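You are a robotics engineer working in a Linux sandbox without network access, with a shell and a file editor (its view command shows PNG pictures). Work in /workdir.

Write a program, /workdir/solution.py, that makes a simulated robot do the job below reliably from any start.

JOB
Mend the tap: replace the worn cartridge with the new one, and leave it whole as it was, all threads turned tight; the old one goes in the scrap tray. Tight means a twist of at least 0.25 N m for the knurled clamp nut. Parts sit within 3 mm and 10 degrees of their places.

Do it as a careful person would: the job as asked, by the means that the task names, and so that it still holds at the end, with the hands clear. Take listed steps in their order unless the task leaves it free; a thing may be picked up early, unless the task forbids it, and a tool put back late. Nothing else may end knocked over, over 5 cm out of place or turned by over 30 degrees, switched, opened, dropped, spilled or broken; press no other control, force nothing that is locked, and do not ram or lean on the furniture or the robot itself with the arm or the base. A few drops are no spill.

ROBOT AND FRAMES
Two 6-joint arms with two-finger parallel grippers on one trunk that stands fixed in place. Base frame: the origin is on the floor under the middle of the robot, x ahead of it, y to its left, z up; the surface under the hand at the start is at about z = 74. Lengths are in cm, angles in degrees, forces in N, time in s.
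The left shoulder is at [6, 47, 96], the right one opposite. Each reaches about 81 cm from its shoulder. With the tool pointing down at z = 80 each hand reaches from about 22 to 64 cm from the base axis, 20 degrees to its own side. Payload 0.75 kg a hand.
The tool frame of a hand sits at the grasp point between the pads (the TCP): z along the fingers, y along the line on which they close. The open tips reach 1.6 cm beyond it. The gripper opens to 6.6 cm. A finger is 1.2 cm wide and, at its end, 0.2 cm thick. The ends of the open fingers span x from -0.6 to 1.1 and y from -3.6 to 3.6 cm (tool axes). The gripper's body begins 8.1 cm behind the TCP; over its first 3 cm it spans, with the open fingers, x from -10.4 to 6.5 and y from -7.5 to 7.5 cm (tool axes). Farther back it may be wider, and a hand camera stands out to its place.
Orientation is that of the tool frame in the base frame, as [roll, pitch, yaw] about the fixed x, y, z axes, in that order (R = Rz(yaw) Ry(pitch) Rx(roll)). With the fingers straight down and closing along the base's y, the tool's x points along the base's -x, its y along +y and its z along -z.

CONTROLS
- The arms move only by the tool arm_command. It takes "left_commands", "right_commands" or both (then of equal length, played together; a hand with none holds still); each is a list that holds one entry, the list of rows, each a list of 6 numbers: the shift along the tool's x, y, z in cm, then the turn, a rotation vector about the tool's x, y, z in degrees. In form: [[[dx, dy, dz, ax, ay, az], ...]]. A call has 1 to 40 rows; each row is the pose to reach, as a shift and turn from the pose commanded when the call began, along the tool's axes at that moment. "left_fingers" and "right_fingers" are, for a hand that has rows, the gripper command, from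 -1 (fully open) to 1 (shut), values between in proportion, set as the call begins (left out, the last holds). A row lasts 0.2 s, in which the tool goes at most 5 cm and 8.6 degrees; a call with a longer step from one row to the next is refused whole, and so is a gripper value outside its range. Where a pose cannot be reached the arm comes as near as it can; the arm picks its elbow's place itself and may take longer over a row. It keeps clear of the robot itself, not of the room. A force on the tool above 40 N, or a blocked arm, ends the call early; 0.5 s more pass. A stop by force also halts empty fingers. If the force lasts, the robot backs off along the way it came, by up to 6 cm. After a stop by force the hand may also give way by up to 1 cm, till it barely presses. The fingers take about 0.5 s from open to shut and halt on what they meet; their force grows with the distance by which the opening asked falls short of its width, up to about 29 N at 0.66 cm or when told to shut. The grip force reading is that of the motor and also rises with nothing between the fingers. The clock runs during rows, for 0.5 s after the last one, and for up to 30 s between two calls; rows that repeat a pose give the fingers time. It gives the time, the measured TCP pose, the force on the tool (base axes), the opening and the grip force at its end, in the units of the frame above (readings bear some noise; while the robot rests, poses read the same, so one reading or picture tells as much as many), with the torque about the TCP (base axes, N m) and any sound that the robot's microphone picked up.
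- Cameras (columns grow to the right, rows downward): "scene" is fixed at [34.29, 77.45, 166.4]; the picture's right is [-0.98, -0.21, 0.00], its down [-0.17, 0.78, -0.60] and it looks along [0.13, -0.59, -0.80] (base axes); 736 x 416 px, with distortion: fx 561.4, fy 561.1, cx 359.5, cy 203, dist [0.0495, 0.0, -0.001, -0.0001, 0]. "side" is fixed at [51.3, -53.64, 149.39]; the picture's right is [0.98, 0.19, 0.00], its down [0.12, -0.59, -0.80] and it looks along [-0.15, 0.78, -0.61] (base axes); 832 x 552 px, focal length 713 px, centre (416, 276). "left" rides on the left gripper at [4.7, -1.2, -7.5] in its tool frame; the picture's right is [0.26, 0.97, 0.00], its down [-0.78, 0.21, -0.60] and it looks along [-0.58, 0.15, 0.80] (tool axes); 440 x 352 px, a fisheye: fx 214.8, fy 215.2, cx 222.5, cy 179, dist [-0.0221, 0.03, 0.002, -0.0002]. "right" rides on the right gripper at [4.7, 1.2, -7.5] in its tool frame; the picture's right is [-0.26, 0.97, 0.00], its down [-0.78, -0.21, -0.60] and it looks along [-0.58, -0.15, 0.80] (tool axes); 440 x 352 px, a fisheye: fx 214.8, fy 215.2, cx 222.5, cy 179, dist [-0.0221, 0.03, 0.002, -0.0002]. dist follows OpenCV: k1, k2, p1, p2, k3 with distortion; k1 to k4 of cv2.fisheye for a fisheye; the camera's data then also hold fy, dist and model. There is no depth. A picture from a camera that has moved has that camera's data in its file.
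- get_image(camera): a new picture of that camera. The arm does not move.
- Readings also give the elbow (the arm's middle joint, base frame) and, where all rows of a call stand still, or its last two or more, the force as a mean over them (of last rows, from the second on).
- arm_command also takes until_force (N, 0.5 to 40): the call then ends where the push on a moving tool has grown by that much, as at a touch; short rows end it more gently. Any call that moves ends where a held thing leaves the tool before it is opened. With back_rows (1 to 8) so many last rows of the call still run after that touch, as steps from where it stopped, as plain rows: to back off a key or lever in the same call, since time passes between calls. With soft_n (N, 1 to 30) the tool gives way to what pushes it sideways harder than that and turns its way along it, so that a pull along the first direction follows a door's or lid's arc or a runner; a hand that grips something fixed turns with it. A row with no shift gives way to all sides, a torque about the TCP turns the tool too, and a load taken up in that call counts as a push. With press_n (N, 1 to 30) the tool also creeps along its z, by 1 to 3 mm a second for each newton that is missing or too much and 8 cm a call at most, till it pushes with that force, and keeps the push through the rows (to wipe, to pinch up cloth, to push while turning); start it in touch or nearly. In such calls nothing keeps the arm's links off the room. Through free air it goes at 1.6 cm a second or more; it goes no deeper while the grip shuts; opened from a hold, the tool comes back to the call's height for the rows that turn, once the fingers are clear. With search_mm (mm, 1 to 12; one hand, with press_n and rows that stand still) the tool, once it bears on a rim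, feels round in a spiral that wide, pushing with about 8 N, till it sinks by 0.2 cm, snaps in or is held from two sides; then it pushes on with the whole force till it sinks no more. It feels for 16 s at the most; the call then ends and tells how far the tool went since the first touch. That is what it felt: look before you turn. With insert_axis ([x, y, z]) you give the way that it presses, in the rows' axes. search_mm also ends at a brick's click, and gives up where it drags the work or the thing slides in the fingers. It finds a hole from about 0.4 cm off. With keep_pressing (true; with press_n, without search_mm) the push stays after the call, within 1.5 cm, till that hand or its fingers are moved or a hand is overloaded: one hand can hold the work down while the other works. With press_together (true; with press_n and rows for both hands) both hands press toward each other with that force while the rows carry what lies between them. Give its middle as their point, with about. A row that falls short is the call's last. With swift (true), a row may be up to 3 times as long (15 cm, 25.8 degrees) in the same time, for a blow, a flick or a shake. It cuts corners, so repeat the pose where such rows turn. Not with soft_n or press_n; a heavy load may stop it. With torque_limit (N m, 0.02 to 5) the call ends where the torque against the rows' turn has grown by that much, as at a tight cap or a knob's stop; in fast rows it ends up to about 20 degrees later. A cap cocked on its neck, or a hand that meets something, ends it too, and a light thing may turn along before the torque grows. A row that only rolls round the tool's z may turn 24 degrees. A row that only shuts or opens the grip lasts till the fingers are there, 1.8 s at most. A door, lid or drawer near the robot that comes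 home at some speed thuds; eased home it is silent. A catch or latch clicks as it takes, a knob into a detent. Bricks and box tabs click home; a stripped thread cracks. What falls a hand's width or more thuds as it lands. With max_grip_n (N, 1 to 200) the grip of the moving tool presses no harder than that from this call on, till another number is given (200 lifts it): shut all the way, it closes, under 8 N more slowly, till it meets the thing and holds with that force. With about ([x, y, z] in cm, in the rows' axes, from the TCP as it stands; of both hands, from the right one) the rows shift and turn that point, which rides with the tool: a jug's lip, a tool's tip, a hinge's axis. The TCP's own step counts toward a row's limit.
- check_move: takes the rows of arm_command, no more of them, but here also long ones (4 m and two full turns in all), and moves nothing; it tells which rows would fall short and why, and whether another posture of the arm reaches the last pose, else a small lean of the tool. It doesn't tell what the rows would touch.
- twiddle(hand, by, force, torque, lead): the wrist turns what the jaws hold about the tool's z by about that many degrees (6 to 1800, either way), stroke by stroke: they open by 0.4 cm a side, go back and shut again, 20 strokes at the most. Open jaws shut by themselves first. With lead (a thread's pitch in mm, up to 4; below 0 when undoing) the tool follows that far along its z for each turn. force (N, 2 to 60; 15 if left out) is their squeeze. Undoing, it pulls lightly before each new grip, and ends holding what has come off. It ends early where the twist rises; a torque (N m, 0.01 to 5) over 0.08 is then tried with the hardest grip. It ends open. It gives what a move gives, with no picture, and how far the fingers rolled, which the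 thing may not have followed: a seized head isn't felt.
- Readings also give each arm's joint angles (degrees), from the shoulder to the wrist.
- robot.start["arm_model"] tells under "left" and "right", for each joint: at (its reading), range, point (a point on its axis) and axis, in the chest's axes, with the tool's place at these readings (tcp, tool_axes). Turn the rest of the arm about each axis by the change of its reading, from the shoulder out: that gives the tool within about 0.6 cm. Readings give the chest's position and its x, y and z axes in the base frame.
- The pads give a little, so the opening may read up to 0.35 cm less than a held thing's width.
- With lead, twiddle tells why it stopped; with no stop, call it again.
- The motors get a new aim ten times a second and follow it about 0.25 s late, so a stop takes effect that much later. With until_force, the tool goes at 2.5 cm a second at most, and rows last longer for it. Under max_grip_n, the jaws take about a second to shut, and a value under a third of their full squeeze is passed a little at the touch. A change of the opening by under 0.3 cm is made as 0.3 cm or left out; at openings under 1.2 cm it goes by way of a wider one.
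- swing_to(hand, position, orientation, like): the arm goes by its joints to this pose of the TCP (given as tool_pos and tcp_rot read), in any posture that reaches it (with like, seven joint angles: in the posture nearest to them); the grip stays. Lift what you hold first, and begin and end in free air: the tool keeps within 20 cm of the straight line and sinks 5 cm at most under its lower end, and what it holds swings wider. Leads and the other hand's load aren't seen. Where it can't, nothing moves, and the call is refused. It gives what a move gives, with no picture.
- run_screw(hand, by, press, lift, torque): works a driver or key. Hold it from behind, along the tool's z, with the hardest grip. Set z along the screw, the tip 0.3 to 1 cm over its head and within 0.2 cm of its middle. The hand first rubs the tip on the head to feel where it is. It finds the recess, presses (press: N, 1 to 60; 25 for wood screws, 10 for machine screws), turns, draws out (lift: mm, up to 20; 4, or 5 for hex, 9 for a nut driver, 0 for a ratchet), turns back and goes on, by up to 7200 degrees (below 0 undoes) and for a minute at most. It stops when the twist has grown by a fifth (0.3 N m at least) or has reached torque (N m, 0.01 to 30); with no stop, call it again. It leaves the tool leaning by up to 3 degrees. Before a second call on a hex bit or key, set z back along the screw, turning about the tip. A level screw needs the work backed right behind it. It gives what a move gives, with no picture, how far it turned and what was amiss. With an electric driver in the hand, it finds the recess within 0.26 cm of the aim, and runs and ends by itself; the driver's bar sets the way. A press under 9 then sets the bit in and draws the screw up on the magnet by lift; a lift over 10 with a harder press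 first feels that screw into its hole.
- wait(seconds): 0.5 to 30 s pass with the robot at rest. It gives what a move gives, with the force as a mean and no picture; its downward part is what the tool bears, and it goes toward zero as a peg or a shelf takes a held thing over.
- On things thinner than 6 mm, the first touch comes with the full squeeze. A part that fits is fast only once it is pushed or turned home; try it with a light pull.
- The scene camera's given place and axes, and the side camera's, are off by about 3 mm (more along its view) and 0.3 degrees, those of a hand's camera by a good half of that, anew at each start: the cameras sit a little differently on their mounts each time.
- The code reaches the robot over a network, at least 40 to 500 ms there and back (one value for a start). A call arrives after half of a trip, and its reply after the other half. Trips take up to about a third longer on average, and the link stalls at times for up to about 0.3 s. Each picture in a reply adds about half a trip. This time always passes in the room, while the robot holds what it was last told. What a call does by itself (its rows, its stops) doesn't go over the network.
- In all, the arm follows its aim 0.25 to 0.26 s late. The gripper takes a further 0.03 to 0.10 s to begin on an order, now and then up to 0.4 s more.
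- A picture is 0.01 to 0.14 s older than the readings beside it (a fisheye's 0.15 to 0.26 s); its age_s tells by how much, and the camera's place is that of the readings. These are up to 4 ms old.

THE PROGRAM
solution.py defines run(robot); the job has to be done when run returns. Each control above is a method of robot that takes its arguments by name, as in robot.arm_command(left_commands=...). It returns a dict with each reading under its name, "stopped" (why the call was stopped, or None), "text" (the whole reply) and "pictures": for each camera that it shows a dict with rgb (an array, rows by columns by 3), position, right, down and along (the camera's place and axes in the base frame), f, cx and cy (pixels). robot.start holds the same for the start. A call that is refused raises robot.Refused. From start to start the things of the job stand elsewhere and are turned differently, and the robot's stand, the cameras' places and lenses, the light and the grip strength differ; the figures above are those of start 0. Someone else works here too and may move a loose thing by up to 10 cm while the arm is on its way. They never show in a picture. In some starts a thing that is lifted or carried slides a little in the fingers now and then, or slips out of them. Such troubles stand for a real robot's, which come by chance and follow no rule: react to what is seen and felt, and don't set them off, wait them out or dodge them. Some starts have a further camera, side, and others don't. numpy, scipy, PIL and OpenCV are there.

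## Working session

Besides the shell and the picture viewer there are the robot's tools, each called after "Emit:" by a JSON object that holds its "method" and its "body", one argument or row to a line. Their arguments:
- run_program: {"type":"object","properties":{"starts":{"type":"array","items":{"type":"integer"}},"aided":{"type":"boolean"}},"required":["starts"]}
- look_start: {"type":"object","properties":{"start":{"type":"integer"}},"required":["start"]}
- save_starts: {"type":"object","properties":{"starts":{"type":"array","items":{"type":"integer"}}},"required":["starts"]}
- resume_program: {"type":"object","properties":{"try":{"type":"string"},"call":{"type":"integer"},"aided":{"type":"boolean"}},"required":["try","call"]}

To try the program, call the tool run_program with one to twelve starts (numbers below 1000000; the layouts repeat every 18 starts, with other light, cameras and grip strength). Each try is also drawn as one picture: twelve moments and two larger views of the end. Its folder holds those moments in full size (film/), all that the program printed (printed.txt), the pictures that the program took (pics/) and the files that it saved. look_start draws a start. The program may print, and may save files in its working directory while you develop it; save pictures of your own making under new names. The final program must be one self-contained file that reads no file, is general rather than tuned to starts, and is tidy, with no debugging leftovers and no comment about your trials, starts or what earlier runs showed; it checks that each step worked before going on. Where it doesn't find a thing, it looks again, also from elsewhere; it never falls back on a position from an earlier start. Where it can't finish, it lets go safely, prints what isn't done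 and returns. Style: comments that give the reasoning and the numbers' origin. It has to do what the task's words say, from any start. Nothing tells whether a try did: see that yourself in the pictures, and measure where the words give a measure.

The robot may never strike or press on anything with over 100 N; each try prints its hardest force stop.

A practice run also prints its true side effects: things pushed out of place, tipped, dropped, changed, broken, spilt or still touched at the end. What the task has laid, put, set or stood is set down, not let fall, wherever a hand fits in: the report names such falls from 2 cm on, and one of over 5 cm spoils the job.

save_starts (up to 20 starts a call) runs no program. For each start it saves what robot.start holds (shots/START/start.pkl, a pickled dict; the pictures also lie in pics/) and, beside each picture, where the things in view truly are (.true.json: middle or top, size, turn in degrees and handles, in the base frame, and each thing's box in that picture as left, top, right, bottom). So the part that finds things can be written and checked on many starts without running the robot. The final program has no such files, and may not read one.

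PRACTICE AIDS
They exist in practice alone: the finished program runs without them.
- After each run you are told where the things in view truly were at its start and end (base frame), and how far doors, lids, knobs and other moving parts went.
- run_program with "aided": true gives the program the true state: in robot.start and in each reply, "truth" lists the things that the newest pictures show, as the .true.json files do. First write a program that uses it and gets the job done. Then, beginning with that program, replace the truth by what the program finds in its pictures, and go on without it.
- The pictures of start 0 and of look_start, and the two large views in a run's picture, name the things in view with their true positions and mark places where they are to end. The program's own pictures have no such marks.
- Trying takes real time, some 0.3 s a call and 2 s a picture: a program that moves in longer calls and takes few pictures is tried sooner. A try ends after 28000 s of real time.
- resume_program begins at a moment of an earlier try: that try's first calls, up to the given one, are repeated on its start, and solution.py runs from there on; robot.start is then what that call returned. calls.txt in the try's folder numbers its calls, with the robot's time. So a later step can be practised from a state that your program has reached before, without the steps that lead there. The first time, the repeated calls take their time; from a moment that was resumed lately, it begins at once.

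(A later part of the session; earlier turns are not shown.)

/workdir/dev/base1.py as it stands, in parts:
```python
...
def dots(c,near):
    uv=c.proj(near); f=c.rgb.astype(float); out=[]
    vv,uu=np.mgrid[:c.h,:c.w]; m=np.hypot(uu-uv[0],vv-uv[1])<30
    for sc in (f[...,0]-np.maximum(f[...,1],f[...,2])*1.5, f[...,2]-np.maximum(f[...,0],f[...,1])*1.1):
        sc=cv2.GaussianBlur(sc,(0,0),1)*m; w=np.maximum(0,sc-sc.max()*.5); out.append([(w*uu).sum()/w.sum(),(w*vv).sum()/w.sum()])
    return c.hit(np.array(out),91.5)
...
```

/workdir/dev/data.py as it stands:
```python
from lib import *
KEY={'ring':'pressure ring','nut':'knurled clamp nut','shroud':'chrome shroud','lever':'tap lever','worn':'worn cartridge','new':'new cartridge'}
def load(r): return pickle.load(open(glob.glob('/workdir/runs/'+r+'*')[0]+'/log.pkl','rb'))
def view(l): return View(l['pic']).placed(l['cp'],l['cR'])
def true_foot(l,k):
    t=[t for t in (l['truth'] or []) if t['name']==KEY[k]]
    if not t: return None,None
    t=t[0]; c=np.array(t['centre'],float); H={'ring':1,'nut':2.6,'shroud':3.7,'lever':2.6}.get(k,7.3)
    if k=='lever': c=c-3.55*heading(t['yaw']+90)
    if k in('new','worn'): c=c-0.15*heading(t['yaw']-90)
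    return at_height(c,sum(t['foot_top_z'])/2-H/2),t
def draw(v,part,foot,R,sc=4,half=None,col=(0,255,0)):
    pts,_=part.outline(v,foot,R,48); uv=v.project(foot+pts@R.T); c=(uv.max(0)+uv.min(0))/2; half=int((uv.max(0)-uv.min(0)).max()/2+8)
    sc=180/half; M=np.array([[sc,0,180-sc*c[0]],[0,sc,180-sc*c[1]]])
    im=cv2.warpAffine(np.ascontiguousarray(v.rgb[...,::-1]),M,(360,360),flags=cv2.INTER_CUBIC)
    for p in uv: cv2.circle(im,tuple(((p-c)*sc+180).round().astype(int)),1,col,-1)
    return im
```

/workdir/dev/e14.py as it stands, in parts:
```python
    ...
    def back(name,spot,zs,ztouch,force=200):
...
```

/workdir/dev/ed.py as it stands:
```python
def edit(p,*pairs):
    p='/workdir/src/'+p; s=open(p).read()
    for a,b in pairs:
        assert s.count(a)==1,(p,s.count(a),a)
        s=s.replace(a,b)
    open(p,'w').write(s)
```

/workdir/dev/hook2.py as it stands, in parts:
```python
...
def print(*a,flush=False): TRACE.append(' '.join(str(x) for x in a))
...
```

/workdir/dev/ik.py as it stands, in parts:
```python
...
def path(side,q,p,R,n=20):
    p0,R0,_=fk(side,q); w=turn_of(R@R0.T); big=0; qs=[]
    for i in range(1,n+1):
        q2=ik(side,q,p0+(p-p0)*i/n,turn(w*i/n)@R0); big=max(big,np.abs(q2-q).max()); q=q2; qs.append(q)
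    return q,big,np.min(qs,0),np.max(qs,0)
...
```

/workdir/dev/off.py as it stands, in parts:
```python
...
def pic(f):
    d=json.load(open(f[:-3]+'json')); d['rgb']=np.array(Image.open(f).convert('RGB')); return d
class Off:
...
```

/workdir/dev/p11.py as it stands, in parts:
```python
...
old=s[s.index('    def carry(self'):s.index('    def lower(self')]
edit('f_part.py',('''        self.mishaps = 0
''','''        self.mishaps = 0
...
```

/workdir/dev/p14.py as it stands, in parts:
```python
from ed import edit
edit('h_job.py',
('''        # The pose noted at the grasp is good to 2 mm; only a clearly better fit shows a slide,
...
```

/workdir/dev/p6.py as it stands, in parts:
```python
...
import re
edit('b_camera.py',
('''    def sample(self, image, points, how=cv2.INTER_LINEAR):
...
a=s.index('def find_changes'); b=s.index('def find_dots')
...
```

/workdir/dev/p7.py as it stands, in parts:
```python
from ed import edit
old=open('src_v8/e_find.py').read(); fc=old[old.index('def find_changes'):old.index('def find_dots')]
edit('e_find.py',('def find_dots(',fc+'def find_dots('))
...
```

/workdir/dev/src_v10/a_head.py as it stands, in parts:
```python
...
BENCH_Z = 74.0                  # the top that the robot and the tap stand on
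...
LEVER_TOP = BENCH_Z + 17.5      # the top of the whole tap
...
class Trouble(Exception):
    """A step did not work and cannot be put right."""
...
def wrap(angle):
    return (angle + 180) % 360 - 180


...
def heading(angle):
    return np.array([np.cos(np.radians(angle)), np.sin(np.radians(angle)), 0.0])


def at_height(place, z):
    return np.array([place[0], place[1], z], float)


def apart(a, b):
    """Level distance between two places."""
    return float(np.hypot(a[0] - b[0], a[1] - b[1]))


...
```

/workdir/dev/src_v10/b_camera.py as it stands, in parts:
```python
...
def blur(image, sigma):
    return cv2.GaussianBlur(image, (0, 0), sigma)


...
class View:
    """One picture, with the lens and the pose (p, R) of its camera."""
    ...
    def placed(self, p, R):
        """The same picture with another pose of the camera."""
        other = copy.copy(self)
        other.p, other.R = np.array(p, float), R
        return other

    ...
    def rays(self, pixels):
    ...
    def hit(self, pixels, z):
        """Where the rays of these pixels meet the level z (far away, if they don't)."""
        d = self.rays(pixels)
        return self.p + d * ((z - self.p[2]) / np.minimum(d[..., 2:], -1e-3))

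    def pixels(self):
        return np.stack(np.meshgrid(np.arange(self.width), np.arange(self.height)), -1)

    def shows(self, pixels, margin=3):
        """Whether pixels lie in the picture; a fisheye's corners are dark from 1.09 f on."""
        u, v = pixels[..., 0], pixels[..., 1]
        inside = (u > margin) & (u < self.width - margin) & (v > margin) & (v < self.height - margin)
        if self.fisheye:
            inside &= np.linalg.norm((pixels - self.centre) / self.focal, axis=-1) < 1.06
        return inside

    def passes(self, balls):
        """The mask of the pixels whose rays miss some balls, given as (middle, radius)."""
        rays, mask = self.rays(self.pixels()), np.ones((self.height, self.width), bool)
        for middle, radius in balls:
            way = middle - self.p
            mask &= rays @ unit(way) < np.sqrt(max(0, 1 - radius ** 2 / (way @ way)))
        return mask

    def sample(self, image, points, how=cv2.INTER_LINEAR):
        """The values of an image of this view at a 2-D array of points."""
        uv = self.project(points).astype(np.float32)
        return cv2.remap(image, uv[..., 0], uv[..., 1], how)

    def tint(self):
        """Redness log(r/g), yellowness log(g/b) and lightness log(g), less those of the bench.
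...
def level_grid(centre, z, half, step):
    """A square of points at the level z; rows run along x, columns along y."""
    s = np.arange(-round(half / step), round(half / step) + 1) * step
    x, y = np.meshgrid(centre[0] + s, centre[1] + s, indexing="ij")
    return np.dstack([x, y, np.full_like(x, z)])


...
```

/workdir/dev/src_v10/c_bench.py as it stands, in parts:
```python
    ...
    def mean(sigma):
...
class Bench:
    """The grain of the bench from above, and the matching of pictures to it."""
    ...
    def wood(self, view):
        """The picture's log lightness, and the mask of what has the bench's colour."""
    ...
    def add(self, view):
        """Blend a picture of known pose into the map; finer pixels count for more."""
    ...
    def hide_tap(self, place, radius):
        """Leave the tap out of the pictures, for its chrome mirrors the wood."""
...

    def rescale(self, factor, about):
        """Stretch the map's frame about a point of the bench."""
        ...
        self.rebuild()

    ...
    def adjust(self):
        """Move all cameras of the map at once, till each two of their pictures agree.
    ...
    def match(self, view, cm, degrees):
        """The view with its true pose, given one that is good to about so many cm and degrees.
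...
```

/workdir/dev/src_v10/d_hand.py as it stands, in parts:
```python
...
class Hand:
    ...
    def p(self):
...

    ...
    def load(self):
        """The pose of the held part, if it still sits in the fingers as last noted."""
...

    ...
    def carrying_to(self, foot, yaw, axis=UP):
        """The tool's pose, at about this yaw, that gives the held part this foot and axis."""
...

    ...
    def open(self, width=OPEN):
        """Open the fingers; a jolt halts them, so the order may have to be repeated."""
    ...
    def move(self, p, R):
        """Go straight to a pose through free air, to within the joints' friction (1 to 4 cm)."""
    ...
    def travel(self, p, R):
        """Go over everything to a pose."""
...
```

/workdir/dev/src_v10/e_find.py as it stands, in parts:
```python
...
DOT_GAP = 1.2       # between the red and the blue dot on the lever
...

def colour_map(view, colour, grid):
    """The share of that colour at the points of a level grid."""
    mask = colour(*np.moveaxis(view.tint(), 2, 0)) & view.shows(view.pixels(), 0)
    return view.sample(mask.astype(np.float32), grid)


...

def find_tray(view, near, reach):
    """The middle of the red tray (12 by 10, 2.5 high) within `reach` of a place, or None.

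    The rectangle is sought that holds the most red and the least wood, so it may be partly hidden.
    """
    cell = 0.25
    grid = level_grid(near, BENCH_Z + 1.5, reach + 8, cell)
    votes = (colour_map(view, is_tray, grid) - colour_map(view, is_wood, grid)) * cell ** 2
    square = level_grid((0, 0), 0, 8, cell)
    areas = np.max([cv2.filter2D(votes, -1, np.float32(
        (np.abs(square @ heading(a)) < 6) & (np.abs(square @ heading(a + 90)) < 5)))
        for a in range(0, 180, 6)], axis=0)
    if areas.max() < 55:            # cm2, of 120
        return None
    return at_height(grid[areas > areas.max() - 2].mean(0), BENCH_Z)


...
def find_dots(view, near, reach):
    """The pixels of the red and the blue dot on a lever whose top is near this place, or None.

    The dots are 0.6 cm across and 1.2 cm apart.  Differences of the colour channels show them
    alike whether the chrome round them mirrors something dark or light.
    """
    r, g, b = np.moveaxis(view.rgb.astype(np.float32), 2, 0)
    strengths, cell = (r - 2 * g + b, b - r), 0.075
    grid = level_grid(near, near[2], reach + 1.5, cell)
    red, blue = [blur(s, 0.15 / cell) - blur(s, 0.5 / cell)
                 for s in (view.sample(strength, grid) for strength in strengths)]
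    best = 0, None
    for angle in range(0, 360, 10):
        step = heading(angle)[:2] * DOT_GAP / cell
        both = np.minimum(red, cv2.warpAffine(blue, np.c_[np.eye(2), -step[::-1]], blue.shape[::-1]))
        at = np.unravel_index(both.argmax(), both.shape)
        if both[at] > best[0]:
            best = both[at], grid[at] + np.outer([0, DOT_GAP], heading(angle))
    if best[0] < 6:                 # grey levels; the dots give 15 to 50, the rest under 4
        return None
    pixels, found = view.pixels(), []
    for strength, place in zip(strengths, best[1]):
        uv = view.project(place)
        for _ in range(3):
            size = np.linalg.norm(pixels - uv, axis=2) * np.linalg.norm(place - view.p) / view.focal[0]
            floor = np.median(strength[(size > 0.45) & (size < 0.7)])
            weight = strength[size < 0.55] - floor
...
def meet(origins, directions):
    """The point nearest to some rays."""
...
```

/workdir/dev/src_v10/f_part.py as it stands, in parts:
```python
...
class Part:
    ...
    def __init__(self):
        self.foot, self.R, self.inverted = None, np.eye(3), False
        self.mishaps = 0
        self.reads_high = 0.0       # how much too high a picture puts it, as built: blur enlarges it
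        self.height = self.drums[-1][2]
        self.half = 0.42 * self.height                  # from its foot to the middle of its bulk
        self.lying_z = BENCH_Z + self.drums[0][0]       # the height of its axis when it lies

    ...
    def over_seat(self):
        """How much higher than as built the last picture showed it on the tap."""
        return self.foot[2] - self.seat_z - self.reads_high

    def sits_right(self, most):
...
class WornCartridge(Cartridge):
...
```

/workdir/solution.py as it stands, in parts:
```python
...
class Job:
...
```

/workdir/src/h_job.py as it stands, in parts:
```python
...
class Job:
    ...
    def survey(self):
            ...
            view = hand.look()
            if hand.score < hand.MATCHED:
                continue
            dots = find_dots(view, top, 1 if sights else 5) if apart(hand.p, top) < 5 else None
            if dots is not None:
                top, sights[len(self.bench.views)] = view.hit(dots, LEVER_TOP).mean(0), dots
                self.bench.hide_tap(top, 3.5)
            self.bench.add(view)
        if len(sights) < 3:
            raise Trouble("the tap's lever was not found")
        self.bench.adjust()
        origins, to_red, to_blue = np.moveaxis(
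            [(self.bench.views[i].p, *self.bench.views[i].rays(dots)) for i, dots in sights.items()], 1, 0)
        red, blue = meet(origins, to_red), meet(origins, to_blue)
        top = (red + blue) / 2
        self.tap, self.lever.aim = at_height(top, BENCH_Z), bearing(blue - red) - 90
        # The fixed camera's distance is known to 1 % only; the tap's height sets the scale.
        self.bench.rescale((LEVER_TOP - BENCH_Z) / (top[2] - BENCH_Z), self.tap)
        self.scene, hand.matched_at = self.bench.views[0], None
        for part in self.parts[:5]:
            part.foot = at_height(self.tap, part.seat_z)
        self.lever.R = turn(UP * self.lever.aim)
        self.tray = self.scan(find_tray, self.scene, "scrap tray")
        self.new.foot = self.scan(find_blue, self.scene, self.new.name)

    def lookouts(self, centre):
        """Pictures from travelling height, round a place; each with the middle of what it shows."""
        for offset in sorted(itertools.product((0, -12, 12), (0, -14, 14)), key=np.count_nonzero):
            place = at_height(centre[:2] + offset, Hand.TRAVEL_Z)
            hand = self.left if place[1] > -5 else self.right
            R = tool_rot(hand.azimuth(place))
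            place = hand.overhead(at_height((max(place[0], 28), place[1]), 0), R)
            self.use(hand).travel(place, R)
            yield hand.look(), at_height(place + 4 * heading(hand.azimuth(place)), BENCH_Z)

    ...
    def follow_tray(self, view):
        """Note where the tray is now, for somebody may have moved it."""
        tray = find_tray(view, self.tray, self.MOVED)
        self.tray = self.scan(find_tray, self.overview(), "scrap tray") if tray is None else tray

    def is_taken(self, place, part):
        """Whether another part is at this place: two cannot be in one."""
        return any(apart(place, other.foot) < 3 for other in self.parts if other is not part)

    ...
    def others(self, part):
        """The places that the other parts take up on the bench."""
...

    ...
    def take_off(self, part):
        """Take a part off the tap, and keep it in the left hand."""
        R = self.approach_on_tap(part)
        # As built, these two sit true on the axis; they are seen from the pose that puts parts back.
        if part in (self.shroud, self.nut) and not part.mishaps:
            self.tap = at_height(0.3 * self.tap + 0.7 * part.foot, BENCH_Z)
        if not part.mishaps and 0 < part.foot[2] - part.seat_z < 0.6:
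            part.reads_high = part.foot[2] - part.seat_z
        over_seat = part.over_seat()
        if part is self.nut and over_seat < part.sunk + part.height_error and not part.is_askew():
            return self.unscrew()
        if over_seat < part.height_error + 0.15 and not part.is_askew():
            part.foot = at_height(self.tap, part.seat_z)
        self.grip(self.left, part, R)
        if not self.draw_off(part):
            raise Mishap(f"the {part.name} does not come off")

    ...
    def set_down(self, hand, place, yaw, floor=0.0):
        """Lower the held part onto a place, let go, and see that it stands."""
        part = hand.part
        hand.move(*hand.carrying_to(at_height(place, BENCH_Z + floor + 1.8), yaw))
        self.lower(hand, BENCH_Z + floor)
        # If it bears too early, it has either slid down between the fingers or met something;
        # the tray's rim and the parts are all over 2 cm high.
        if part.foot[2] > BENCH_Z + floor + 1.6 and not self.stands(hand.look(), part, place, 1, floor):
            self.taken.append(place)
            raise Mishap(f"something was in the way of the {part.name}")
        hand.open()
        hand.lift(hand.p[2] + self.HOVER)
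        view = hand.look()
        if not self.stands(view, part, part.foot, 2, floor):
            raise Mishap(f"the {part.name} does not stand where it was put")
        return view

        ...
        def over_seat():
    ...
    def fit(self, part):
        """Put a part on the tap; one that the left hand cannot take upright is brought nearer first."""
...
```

```bash
cd /workdir/dev; mkdir -p cache; cat > sv.py <<'EOF'
from off import *
import os
def survey(run):
    sc=sorted(glob.glob(run+'/pics/*_scene.png'))[:2]; s0=View(pic(sc[0])); views=[View(pic(sc[1])).placed(s0.p,s0.R),s0]
    b=Bench(); block=next(x for x in map(find_block,views) if x is not None); b.hide_tap(block,4.5)
    for v in views: b.add(v)
    top=at_height(block,LEVER_TOP); dots=[]; scores=[]
    fs=sorted(glob.glob(run+'/pics/*_left.png'))
    for i,f in enumerate(fs[1:7]):
        v,s=b.match(View(pic(f)),1.5,3); scores.append(s)
        if s<.6: continue
        d=find_dots(v,top,1 if dots else 5) if i<5 else None
        if d is not None: top=v.hit(d,LEVER_TOP).mean(0); dots.append((len(b.views),d)); b.hide_tap(top,3.5)
        b.add(v)
    b.adjust(); o=np.array([b.views[i].p for i,d in dots]); r=np.array([b.views[i].rays(d) for i,d in dots])
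    red,blue=meet(o,r[:,0]),meet(o,r[:,1]); top=(red+blue)/2; tap=at_height(top,BENCH_Z)
    res=np.array([b.views[i].hit(d,top[2]).mean(0)-top for i,d in dots])[:,:2]
    k=(LEVER_TOP-BENCH_Z)/(top[2]-BENCH_Z); b.rescale(k,tap)
    out=dict(run=run,k=k,res=res,gap=np.linalg.norm(red-blue)*k,scores=scores,tap=tap,views=[(v.p,v.R) for v in b.views],dots=dots,hidden=b.hidden,fits={})
    for idx,P in ((7,Lever),(10,Shroud),(13,Nut),(14,Nut),(17,Ring)):
        v,s=b.match(View(pic(fs[idx])),1.5,3); p=P()
        q,f,R=p.fit(v,at_height(tap,p.seat_z),np.eye(3),.3,1.2,2); out['fits'][idx]=(q,f-at_height(tap,p.seat_z),s,v.p,v.R)
    return out
if __name__=='__main__':
    runs=[r for p in ('050','046','042') for r in sorted(glob.glob(f'/workdir/runs/{p}_*'))][int(sys.argv[1])::2]
    for run in runs:
        c='cache/sv_'+run.split('/')[-1]+'.pkl'
        if not os.path.exists(c): pickle.dump(survey(run),open(c,'wb'))
EOF
export OMP_NUM_THREADS=1; (timeout 560 python3 sv.py 0 & timeout 560 python3 sv.py 1; wait) 2>&1 | tail -5
cat > sv2.py <<'EOF'
import pickle,glob,numpy as np
np.set_printoptions(precision=2,suppress=True,linewidth=200)
for c in sorted(glob.glob('cache/sv_*.pkl')):
    o=pickle.load(open(c,'rb'))
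    print(c[9:-4].ljust(13),'k %.3f gap %.2f'%(o['k'],o['gap']),'res',np.linalg.norm(o['res'],axis=1),'minsc %.2f'%min(o['scores']),'dz',' '.join('%5.2f%s'%(f[1][2],' ' if f[0]>.55 else '?') for f in o['fits'].values()),'dxy',o['fits'][13][1][:2])
EOF
python3 sv2.py
```

```text
042_start70   k 0.987 gap 1.19 res [0.07 0.05 0.04 0.06 0.05] minsc 0.92 dz -0.13   0.06   0.04   0.05   0.13  dxy [-0.06  0.01]
042_start71   k 0.986 gap 1.18 res [0.03 0.02 0.03 0.08 0.07] minsc 0.90 dz -0.19  -0.07  -0.13  -0.10   0.06  dxy [-0.01 -0.01]
042_start72   k 0.999 gap 1.19 res [0.04 0.02 0.03 0.05 0.03] minsc 0.95 dz -0.05  -0.01   0.07   0.06   0.10  dxy [-0.05 -0.01]
042_start73   k 0.992 gap 1.19 res [0.04 0.06 0.02 0.06 0.06] minsc 0.94 dz -0.20  -0.05   0.04   0.03   0.10  dxy [-0.06  0.08]
042_start74   k 0.998 gap 1.20 res [0.02 0.04 0.04 0.06 0.06] minsc 0.92 dz  0.01   0.02   0.07   0.08   0.19  dxy [-0.05  0.06]
042_start75   k 0.996 gap 1.21 res [0.04 0.01 0.04 0.03 0.06] minsc 0.94 dz  0.11   0.00?  0.00?  0.16   0.08? dxy [0. 0.]
042_start76   k 0.984 gap 1.19 res [0.04 0.01 0.02 0.04 0.03] minsc 0.93 dz -0.19  -0.08   0.04   0.03   0.08  dxy [-0.05  0.03]
042_start77   k 0.991 gap 1.19 res [0.05 0.06 0.02 0.06 0.05] minsc 0.91 dz -0.16  -0.94? -0.04   0.00?  0.50? dxy [-0.03 -0.06]
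042_start78   k 0.992 gap 1.20 res [0.03 0.02 0.04 0.06 0.05] minsc 0.96 dz -0.01   0.05   0.00   0.00?  0.49? dxy [-0.02  0.  ]
042_start79   k 0.996 gap 1.20 res [0.04 0.01 0.03 0.05 0.06] minsc 0.95 dz -0.03   0.03   0.09   0.08   0.19  dxy [-0.05  0.01]
042_start80   k 0.989 gap 1.19 res [0.03 0.02 0.02 0.04 0.05] minsc 0.93 dz -0.14  -0.01  -0.00  -0.01   0.13  dxy [-0.01  0.09]
042_start81   k 0.987 gap 1.17 res [0.03 0.05 0.04 0.09 0.07] minsc 0.95 dz -0.22  -0.04  -0.02  -0.02   0.06  dxy [-0.02  0.09]
046_start82   k 0.983 gap 1.19 res [0.03 0.04 0.02 0.05 0.06] minsc 0.92 dz -0.14  -0.06   0.03   0.01   0.00? dxy [-0.06  0.  ]
046_start83   k 0.988 gap 1.20 res [0.06 0.04 0.03 0.08 0.04] minsc 0.95 dz -0.07  -0.06   0.03   0.04   0.03  dxy [-0.03  0.06]
046_start84   k 0.993 gap 1.20 res [0.02 0.04 0.03 0.04 0.05] minsc 0.96 dz -0.06  -0.06   0.03   0.05   0.08  dxy [-0.04  0.  ]
046_start85   k 0.988 gap 1.19 res [0.04 0.1  0.03 0.12 0.02] minsc 0.90 dz -0.23  -0.04  -0.04  -0.04   0.08  dxy [-0.03  0.08]
046_start86   k 0.994 gap 1.19 res [0.05 0.02 0.03 0.06 0.07] minsc 0.95 dz  0.05   0.00?  0.95?  0.08   0.00? dxy [ 0.   -0.01]
046_start87   k 0.985 gap 1.19 res [0.05 0.03 0.04 0.06 0.06] minsc 0.95 dz -0.15  -0.13  -0.02   0.04   0.12  dxy [-0.02  0.02]
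046_start88   k 0.998 gap 1.19 res [0.03 0.02 0.05 0.02 0.05] minsc 0.95 dz -0.10  -0.03   0.05  -0.01   0.18  dxy [-0.05  0.08]
046_start89   k 0.990 gap 1.19 res [0.03 0.01 0.02 0.02 0.04] minsc 0.96 dz  0.03   0.00?  0.91?  0.10   0.00? dxy [-0.02 -0.02]
046_start90   k 0.995 gap 1.22 res [0.05 0.06 0.04 0.04 0.08] minsc 0.90 dz  0.07   0.20   0.23   0.21   0.32  dxy [-0.07 -0.06]
046_start91   k 0.996 gap 1.20 res [0.04 0.01 0.03 0.02 0.05] minsc 0.91 dz -0.07   0.00   0.08   0.02   0.13  dxy [-0.05  0.07]
046_start92   k 0.992 gap 1.20 res [0.02 0.02 0.03 0.02 0.04] minsc 0.96 dz -0.06   0.17   0.06   0.06   0.17  dxy [-0.01  0.03]
046_start93   k 0.998 gap 1.21 res [0.05 0.01 0.03 0.04 0.05] minsc 0.94 dz -0.09   0.09   0.06   0.06   0.23  dxy [-0.03 -0.01]
050_start100  k 0.999 gap 1.20 res [0.03 0.01 0.03 0.02 0.05] minsc 0.96 dz -0.11  -0.02   0.03   0.11   0.14  dxy [-0.04  0.06]
050_start101  k 0.962 gap 1.26 res [0.29 0.24 0.57 0.25 0.04] minsc 0.96 dz -0.86  -0.59  -0.53  -0.69  -0.48  dxy [-0.05  0.24]
050_start102  k 0.989 gap 1.18 res [0.03 0.02 0.04 0.06 0.04] minsc 0.96 dz  0.00?  0.00?  0.00?  0.01   0.00? dxy [0. 0.]
050_start103  k 0.987 gap 1.20 res [0.05 0.04 0.02 0.06 0.06] minsc 0.90 dz  0.00? -0.04?  0.05  -0.23?  0.00? dxy [ 0.02 -0.01]
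050_start104  k 0.987 gap 1.18 res [0.03 0.07 0.04 0.09 0.04] minsc 0.94 dz -0.18  -0.08   0.05  -0.05   0.07  dxy [-0.04  0.01]
050_start105  k 0.994 gap 1.21 res [0.04 0.02 0.04 0.08 0.08] minsc 0.90 dz  0.10   0.28   0.23   0.12   0.30  dxy [-0.05  0.08]
050_start94   k 0.983 gap 1.19 res [0.03 0.05 0.02 0.05 0.04] minsc 0.94 dz -0.15  -0.05   0.07  -0.02   0.13  dxy [-0.05  0.06]
050_start95   k 0.990 gap 1.19 res [0.04 0.1  0.05 0.09 0.05] minsc 0.92 dz -0.12  -0.06   0.07  -0.01   0.16  dxy [-0.04  0.16]
050_start96   k 0.991 gap 1.20 res [0.04 0.02 0.03 0.05 0.06] minsc 0.96 dz -0.06   0.01   0.15   0.12   0.16  dxy [-0.04  0.01]
050_start97   k 0.989 gap 1.19 res [0.02 0.01 0.01 0.01 0.03] minsc 0.94 dz -0.11  -0.04   0.06   0.06   0.17  dxy [-0.02  0.03]
050_start98   k 0.991 gap 1.19 res [0.02 0.05 0.08 0.07 0.01] minsc 0.92 dz -0.09  -0.01  -0.01  -0.08   0.05  dxy [-0.03  0.04]
050_start99   k 0.988 gap 1.18 res [0.02 0.02 0.03 0.05 0.05] minsc 0.89 dz -0.18  -0.15  -0.08  -0.02   0.12  dxy [-0.01  0.1 ]
```

```bash
cd /workdir/dev; cat > t3.py <<'EOF'
from off import *
ims=[]
for r in ('050_start101','050_start105'):
    o=pickle.load(open(f'cache/sv_{r}.pkl','rb')); fs=sorted(glob.glob(o['run']+'/pics/*_left.png'))[1:6]; row=[]
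    for f,(i,d) in zip(fs,o['dots']):
        im=cv2.imread(f); c=d.mean(0); sc=4; M=np.array([[sc,0,180-sc*c[0]],[0,sc,180-sc*c[1]]])
        im=cv2.warpAffine(im,M,(360,360),flags=cv2.INTER_CUBIC)
        for p in d: cv2.drawMarker(im,tuple(((p-c)*sc+180).round().astype(int)),(0,255,0),0,10)
        row.append(im)
    ims.append(np.hstack(row))
cv2.imwrite('/workdir/v/a.png',np.vstack(ims))
EOF
python3 t3.py
```

```text
(no output)
```

View /workdir/v/a.png

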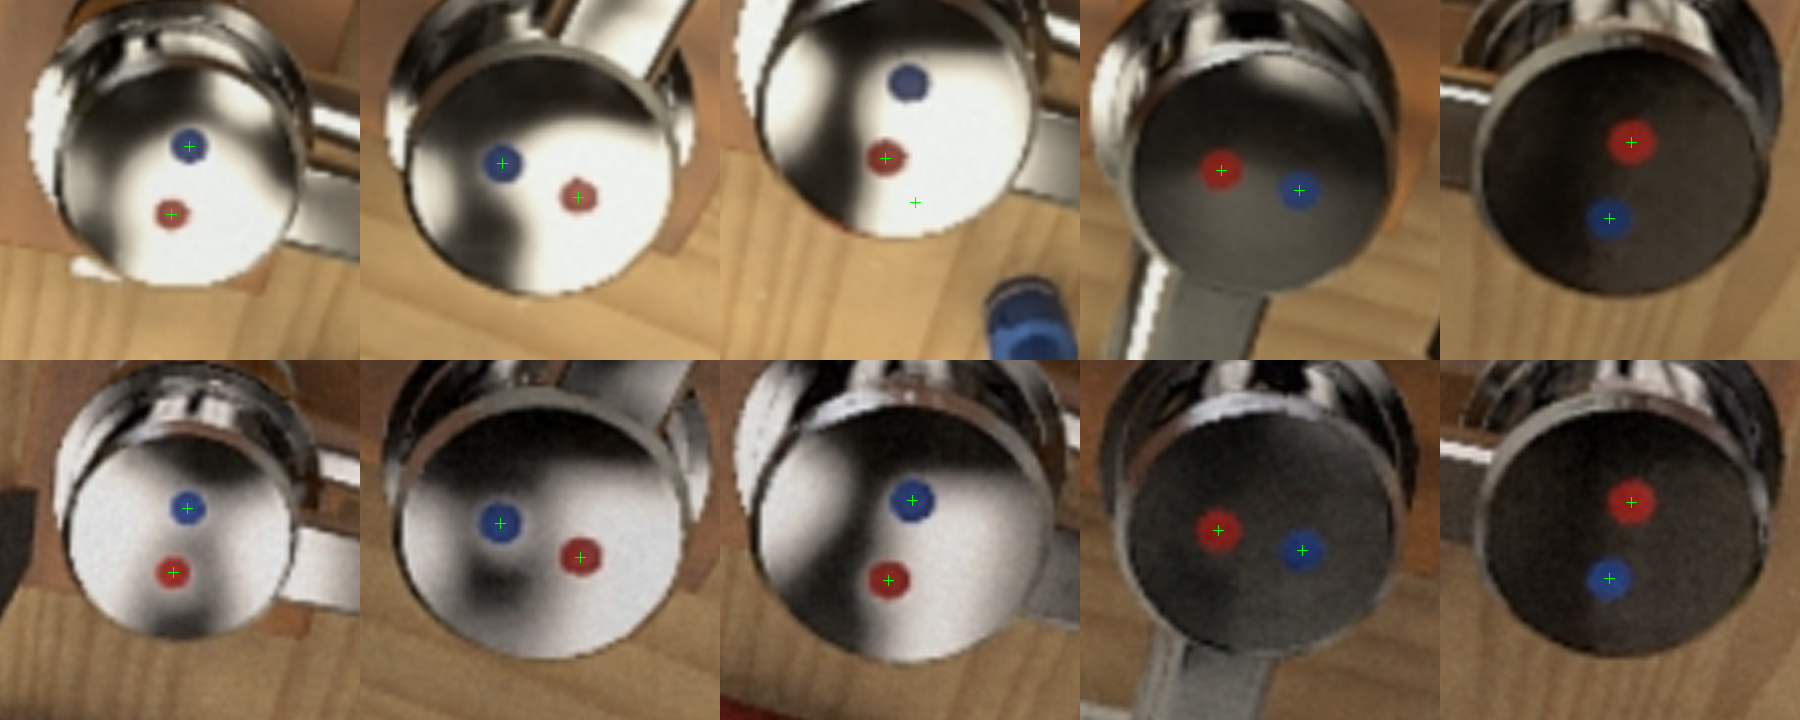

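```bash
cd /workdir/dev; cat > t4.py <<'EOF'
from off import *
rules={'min':lambda r,b:np.minimum(r,b),'harm':lambda r,b:2*r*b/(r+b+1e-6),'geo':lambda r,b:np.sqrt(r*b),'half':lambda r,b:np.minimum(r,b/1.5)}
res={k:[] for k in rules}; vals=[]
for c in sorted(glob.glob('cache/sv_*.pkl')):
    o=pickle.load(open(c,'rb')); fs=sorted(glob.glob(o['run']+'/pics/*_left.png'))[1:6]
    for n,(f,(i,d)) in enumerate(zip(fs,o['dots'])):
        view=View(pic(f)).placed(*o['views'][i]); near=at_height(o['tap'],LEVER_TOP); reach=5
        r, g, b = np.moveaxis(view.rgb.astype(np.float32), 2, 0)
        strengths, cell = (r - 2 * g + b, b - r), 0.075
        grid = level_grid(near, near[2], reach + 1.5, cell)
        red, blue = [np.maximum(0,blur(s, 0.15 / cell) - blur(s, 0.5 / cell)) for s in (view.sample(s, grid) for s in strengths)]
        tr=np.linalg.norm(grid-(near-[0,.6,0]),axis=2)<.6; tb=np.linalg.norm(grid-(near+[0,.6,0]),axis=2)<.6
        vals.append((red[tr].max(),blue[tb].max()))
        best={k:[0,0] for k in rules}
        for angle in range(0,360,10):
            step = heading(angle)[:2] * DOT_GAP / cell
            sb=cv2.warpAffine(blue, np.c_[np.eye(2), -step[::-1]], blue.shape[::-1])
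            good=tr&(abs(wrap(angle-90))<35)
            for k,fn in rules.items():
                s=fn(red,sb); best[k][0]=max(best[k][0],(s*good).max()); best[k][1]=max(best[k][1],(s*~good).max())
        for k in rules: res[k].append((best[k][0]/best[k][1],*best[k],c[9:-4],n))
vals=np.array(vals); print('red',np.percentile(vals[:,0],[0,5,50,100]),'blue',np.percentile(vals[:,1],[0,5,50,100]))
for k in rules:
    print(k,'true min %.1f'%min(x[1] for x in res[k]),' '.join('%.2f(%.0f/%.0f %s %d)'%x for x in sorted(res[k])[:5]))
EOF
python3 t4.py
```

```text
red [ 27.57  33.48  56.41 107.28] blue [22.54 32.95 52.36 95.53]
min true min 22.5 0.95(26/28 050_start101 2) 0.99(23/23 042_start81 2) 1.11(38/34 050_start100 2) 1.11(28/25 042_start81 1) 1.11(32/29 042_start77 0)
harm true min 25.5 1.02(25/25 042_start81 2) 1.03(31/30 050_start101 2) 1.07(42/39 050_start100 2) 1.10(37/34 042_start77 0) 1.11(28/25 042_start81 1)
geo true min 25.7 1.02(26/25 042_start81 2) 1.02(31/30 050_start101 2) 1.06(42/39 050_start100 2) 1.09(38/35 042_start77 0) 1.10(35/32 042_start77 2)
half true min 15.0 0.89(18/20 050_start101 2) 0.99(15/15 042_start81 2) 1.11(25/23 050_start100 2) 1.11(21/19 042_start77 0) 1.16(22/19 042_start77 2)
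```

```bash
cd /workdir/dev; sed -i 's/strengths, cell = (r - 2 \* g + b, b - r), 0.075/strengths, cell = (np.maximum(FL[0], r - 2 * g + b), np.maximum(FL[1], b - r)), 0.075/; s/^res=/FL=eval(sys.argv[1])\nres=/' t4.py; export OMP_NUM_THREADS=1; (python3 t4.py "(-999,0)" > /tmp/a.txt & python3 t4.py "(0,0)" > /tmp/b.txt; wait); cat /tmp/a.txt /tmp/b.txt
```

```text
red [ 27.57  33.48  56.41 107.28] blue [ 7.28 25.15 48.01 79.19]
min true min 7.3 1.35(17/13 050_start101 2) 1.57(22/14 046_start93 2) 1.76(25/14 042_start77 2) 1.96(38/19 046_start83 1) 1.97(35/18 046_start83 2)
harm true min 11.9 1.29(23/18 050_start101 2) 1.50(27/18 046_start93 2) 1.55(30/19 042_start77 2) 1.64(39/24 046_start83 2) 1.68(30/18 050_start101 0)
geo true min 15.6 1.25(25/20 050_start101 2) 1.47(31/21 042_start77 2) 1.48(28/19 046_start93 2) 1.51(39/26 046_start83 2) 1.55(31/20 050_start101 0)
half true min 4.9 0.90(11/13 050_start101 2) 1.05(15/14 046_start93 2) 1.17(17/14 042_start77 2) 1.31(23/18 046_start83 2) 1.37(16/11 042_start77 0)
red [ 27.35  29.26  55.25 105.88] blue [ 7.28 25.15 48.01 79.19]
min true min 7.3 1.86(22/12 046_start93 2) 1.96(17/9 050_start101 2) 2.36(25/11 042_start77 2) 2.64(30/11 046_start82 2) 2.68(40/15 050_start97 2)
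harm true min 11.5 1.67(27/16 046_start93 2) 1.83(22/12 050_start101 2) 1.88(30/16 042_start77 2) 1.94(29/15 046_start93 0) 2.00(39/19 046_start83 2)
geo true min 14.3 1.50(23/16 050_start101 2) 1.59(28/17 046_start93 2) 1.67(30/18 042_start77 2) 1.72(39/23 046_start83 2) 1.75(40/23 050_start97 2)
half true min 4.9 1.24(15/12 046_start93 2) 1.50(11/8 050_start101 2) 1.58(17/11 042_start77 2) 1.79(27/15 050_start97 2) 1.80(19/11 046_start93 0)
```

```bash
cd /workdir/dev; export OMP_NUM_THREADS=1; (python3 t4.py "(0,-15)" > /tmp/a.txt & python3 t4.py "(0,-25)" > /tmp/b.txt; wait); head -3 /tmp/a.txt /tmp/b.txt;  (python3 t4.py "(0,-10)" > /tmp/a.txt & python3 t4.py "(-10,-20)" > /tmp/b.txt; wait); head -3 /tmp/a.txt /tmp/b.txt
```

```text
==> /tmp/a.txt <==
red [ 27.35  29.26  55.25 105.88] blue [16.79 31.23 51.29 89.48]
min true min 16.8 2.14(24/11 050_start101 2) 2.16(22/10 042_start81 2) 2.56(30/12 046_start82 2) 2.62(31/12 046_start93 2) 2.66(27/10 042_start81 1)
harm true min 21.1 1.78(25/14 042_start81 2) 1.93(33/17 046_start93 2) 1.96(39/20 046_start83 2) 1.97(40/21 050_start97 2) 2.00(28/14 042_start81 1)

==> /tmp/b.txt <==
red [ 27.35  29.26  55.25 105.88] blue [22.34 32.58 51.73 92.68]
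min true min 22.3 1.68(22/13 042_start81 2) 2.10(27/13 042_start81 1) 2.15(30/14 046_start87 2) 2.30(26/11 050_start101 2) 2.30(28/12 046_start82 1)
harm true min 25.3 1.48(25/17 042_start81 2) 1.64(28/17 042_start81 1) 1.77(34/19 046_start87 2) 1.94(39/20 046_start83 2) 1.94(34/17 046_start93 2)
==> /tmp/a.txt <==
red [ 27.35  29.26  55.25 105.88] blue [13.47 29.43 50.16 86.2 ]
min true min 13.5 1.98(22/11 050_start101 2) 2.41(29/12 046_start93 2) 2.55(22/9 042_start81 2) 2.56(30/12 046_start82 2) 2.68(38/14 046_start83 1)
harm true min 18.2 1.88(31/17 046_start93 2) 1.97(39/20 046_start83 2) 1.98(40/20 050_start97 2) 2.03(25/12 042_start81 2) 2.04(33/16 042_start77 2)

==> /tmp/b.txt <==
red [ 27.57  33.42  56.41 107.28] blue [20.26 32.51 51.64 91.77]
min true min 20.3 1.89(22/12 042_start81 2) 2.03(25/12 050_start101 2) 2.13(38/18 046_start83 1) 2.21(30/14 046_start82 2) 2.27(35/16 046_start83 2)
harm true min 25.2 1.61(25/16 042_start81 2) 1.71(39/23 046_start83 2) 1.74(33/19 046_start93 2) 1.75(30/17 050_start101 2) 1.76(41/23 050_start97 2)
```

```bash
cd /workdir/dev; cat > p15.py <<'EOF'
from ed import edit
edit('e_find.py',
('''def colour_map(view, colour, grid):
    """The share of that colour at the points of a level grid."""
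    mask = colour(*np.moveaxis(view.tint(), 2, 0)) & view.shows(view.pixels(), 0)
''','''def colour_map(view, colour, grid, hidden=()):
    """The share of that colour at the points of a level grid, but for what some balls hide."""
    mask = colour(*np.moveaxis(view.tint(), 2, 0)) & view.shows(view.pixels(), 0)
    if hidden:
        mask &= view.passes(hidden)
'''),
('''def find_tray(view, near, reach):
''','''def find_tray(view, near, reach, hidden=()):
'''),
('''    votes = (colour_map(view, is_tray, grid) - colour_map(view, is_wood, grid)) * cell ** 2
''','''    votes = (colour_map(view, is_tray, grid) - colour_map(view, is_wood, grid, hidden)) * cell ** 2
'''),
('''    alike whether the chrome round them mirrors something dark or light.
''','''    alike whether the chrome round them mirrors something dark or light.  They are cut off at about
    grey, or a glint beside the wood would count as blue.
'''),
('''    strengths, cell = (r - 2 * g + b, b - r), 0.075
''','''    strengths, cell = (np.maximum(r - 2 * g + b, 0), np.maximum(b - r, -15)), 0.075
'''),
('''the dots give 15 to 50, the rest under 4''','''the dots give 15 to 100'''))
edit('f_part.py',
('''        self.reads_high = 0.0       # how much too high a picture puts it, as built: blur enlarges it
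''',''),
('''        """How much higher than as built the last picture showed it on the tap."""
        return self.foot[2] - self.seat_z - self.reads_high
''','''        return self.foot[2] - self.seat_z
'''))
edit('h_job.py',
('''        if len(sights) < 3:
            raise Trouble("the tap's lever was not found")
        self.bench.adjust()
''','''        self.bench.adjust()
        # Only the sights count that agree with most of the others.
        places = {i: self.bench.views[i].hit(dots, LEVER_TOP) for i, dots in sights.items()}
        sights = {i: dots for i, dots in sights.items()
                  if np.abs(places[i] - np.median(list(places.values()), axis=0)).max() < 0.6}
        if len(sights) < 3:
            raise Trouble("the tap's lever was not found")
'''),
('''        self.bench.rescale((LEVER_TOP - BENCH_Z) / (top[2] - BENCH_Z), self.tap)
        self.scene, hand.matched_at = self.bench.views[0], None
''','''        self.rescale((LEVER_TOP - BENCH_Z) / (top[2] - BENCH_Z))
        hand.matched_at = None
'''),
('''    def lookouts(self, centre):
''','''    def rescale(self, factor):
        """Stretch the map about the tap's foot, and with it the measured poses of the cameras."""
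        self.bench.rescale(factor, self.tap)
        self.scene, hand = self.bench.views[0], self.left
        shift = (factor - 1) * (hand.p + hand.R @ hand.mount - self.tap)
        hand.shift = hand.shift + shift
        return shift

    def gauge(self, part):
        """Correct the map's scale and the tap's axis by a part that was just seen sitting as built.

        Its size in the picture gives its height to 0.05 cm, the lever's dots to 0.1 only; so it
        counts for 70 %.
        """
        camera_z = (self.left.p + self.left.R @ self.left.mount)[2]
        part.foot = part.foot + self.rescale(1 - 0.7 * part.over_seat() / (camera_z - BENCH_Z))
        self.tap = at_height(0.3 * self.tap + 0.7 * part.foot, BENCH_Z)

    def lookouts(self, centre):
'''),
('''        """Note where the tray is now, for somebody may have moved it."""
        tray = find_tray(view, self.tray, self.MOVED)
''','''        """Note where the tray is now, for somebody may have moved it.

        The worn cartridge, which is in front of it, is left out: it has the colour of wood.
        """
        worn = [(self.worn.foot + z * self.worn.R[:, 2], 2.3) for z in (0.5, 2, 3.5, 5)]
        tray = find_tray(view, self.tray, self.MOVED, worn)
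'''),
('''        # As built, these two sit true on the axis; they are seen from the pose that puts parts back.
        if part in (self.shroud, self.nut) and not part.mishaps:
            self.tap = at_height(0.3 * self.tap + 0.7 * part.foot, BENCH_Z)
        if not part.mishaps and 0 < part.foot[2] - part.seat_z < 0.6:
            part.reads_high = part.foot[2] - part.seat_z
''','''        # As built, these two sit true; they are seen from the pose that puts parts back.
        if part in (self.shroud, self.nut) and not part.mishaps:
            self.gauge(part)
'''),
('''        hand.move(*hand.carrying_to(at_height(place, BENCH_Z + floor + 1.8), yaw))
''','''        hand.travel(*hand.carrying_to(at_height(place, BENCH_Z + floor + 1.8), yaw))
'''))
EOF
python3 p15.py; awk 'length>107' ../src/*.py; cat > t5.py <<'EOF'
from off import *
# tray finder with and without the mask, on the aided logs
d0,d1=[],[]
for f in sorted(glob.glob('/workdir/runs/04[4589]_*/log.pkl')+glob.glob('/workdir/runs/036_*/log.pkl')):
    L=pickle.load(open(f,'rb'))
    for i,e in enumerate(L):
        fs=e.get('fits',[])
        if not fs or fs[0][0]!='WornCartridge' or not e['tag'].startswith(('scrap','set_down worn')): continue
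        t={t['name']:t for t in e['truth'] or []}
        if 'scrap tray' not in t or 'worn cartridge' not in t: continue
        tr,w=np.array(t['scrap tray']['centre']),np.array(t['worn cartridge']['centre'])
        if apart(tr,w)>4: continue
        q,ft,R=fs[0][6:9]; v=view(e); want=ft+tr-w
        a=find_tray(v,ft,11); b=find_tray(v,ft,11,[(ft+z*R[:,2],2.3) for z in (.5,2,3.5,5)])
        d0.append(9 if a is None else apart(a,want)); d1.append(9 if b is None else apart(b,want))
print(len(d0),np.sort(d0)[-14:],np.sort(d1)[-14:],np.median(d0),np.median(d1))
for run,ns,tray in (('050_start96',(210,214),(45.0,-5.95)),('050_start105',(219,223),(52.6,3.4))):
    o=Off(run)
    for n in ns:
        v,sc=o.b.match(View(pic(o.files[n])),1.5,3); p=WornCartridge(); q,ft,R=p.fit(v,at_height(tray,80),np.eye(3),4,2,3)
        print(run,n,'%.2f'%q,ft,find_tray(v,ft,11,[(ft+z*R[:,2],2.3) for z in (.5,2,3.5,5)]),tray)
EOF
python3 t5.py
```

```text
66 [0.64 0.64 0.66 0.66 0.68 0.76 0.81 0.82 0.93 1.4  2.67 9.   9.   9.  ] [0.64 0.65 0.66 0.68 0.73 0.81 0.82 0.84 0.87 0.93 1.06 1.11 1.12 1.22] 0.37380623005085745 0.37750054371388575Traceback (most recent call last):
  File "/workdir/dev/t5.py", line 20, in <module>
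    v,sc=o.b.match(View(pic(o.files[n])),1.5,3); p=WornCartridge(); q,ft,R=p.fit(v,at_height(tray,80),np.eye(3),4,2,3)
                                                                           ~~~~~^^^^^^^^^^^^^^^^^^^^^^^^^^^^^^^^^^^^^^
  File "<string>", line 1067, in fit
  File "<string>", line 1026, in _guesses
  File "<string>", line 238, in edges_along
  File "<string>", line 207, in sample
cv2.error: OpenCV(4.12.0) /io/opencv/modules/imgproc/src/imgwarp.cpp:1713: error: (-215:Assertion failed) dst.cols < SHRT_MAX && dst.rows < SHRT_MAX && src.cols < SHRT_MAX && src.rows < SHRT_MAX in function 'remap'
```

```bash
cd /workdir/dev; cat > p16.py <<'EOF'
from ed import edit
edit('b_camera.py',
('''        return cv2.remap(image, uv[..., 0], uv[..., 1], how)
''','''        return np.concatenate([cv2.remap(image, rows[..., 0], rows[..., 1], how)    # of 32766 at most
                               for rows in np.array_split(uv, 1 + len(uv) // 30000)])
'''))
EOF
python3 p16.py; python3 t5.py 2>&1 | tail -4; python3 - <<'EOF'
import sv,numpy as np
o=sv.survey('/workdir/runs/050_start101'); print(o['k'],o['gap'],np.linalg.norm(o['res'],axis=1),[round(f[1][2],2) for f in o['fits'].values()])
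EOF
cat > hook12.py <<'EOF'


_gauge=Job.gauge
def gauge(self,part):
    a=part.foot-at_height(self.tap,part.seat_z); _gauge(self,part); print('    gauge',part.name,a,'->',part.foot-at_height(self.tap,part.seat_z))
Job.gauge=gauge
EOF
rm -rf src_v11; cp -r ../src src_v11; ./mk.sh hook.py hook2.py hook12.py
```

```text
050_start96 210 0.66 [45.04 -5.67 81.08] [45.41 -5.92 74.  ] (45.0, -5.95)
050_start96 214 0.64 [43.15 -7.23 80.67] [44.98 -6.19 74.  ] (45.0, -5.95)
050_start105 219 0.65 [52.9   3.47 80.71] [52.74  3.48 74.  ] (52.6, 3.4)
050_start105 223 0.62 [49.41  4.47 81.2 ] [52.61  3.62 74.  ] (52.6, 3.4)
0.987990717490919 1.1977728789264912 [0.03 0.03 0.04 0.04 0.05] [np.float64(-0.13), np.float64(0.07), np.float64(0.08), np.float64(-0.04), np.float64(0.13)]
2270 ../solution.py
```

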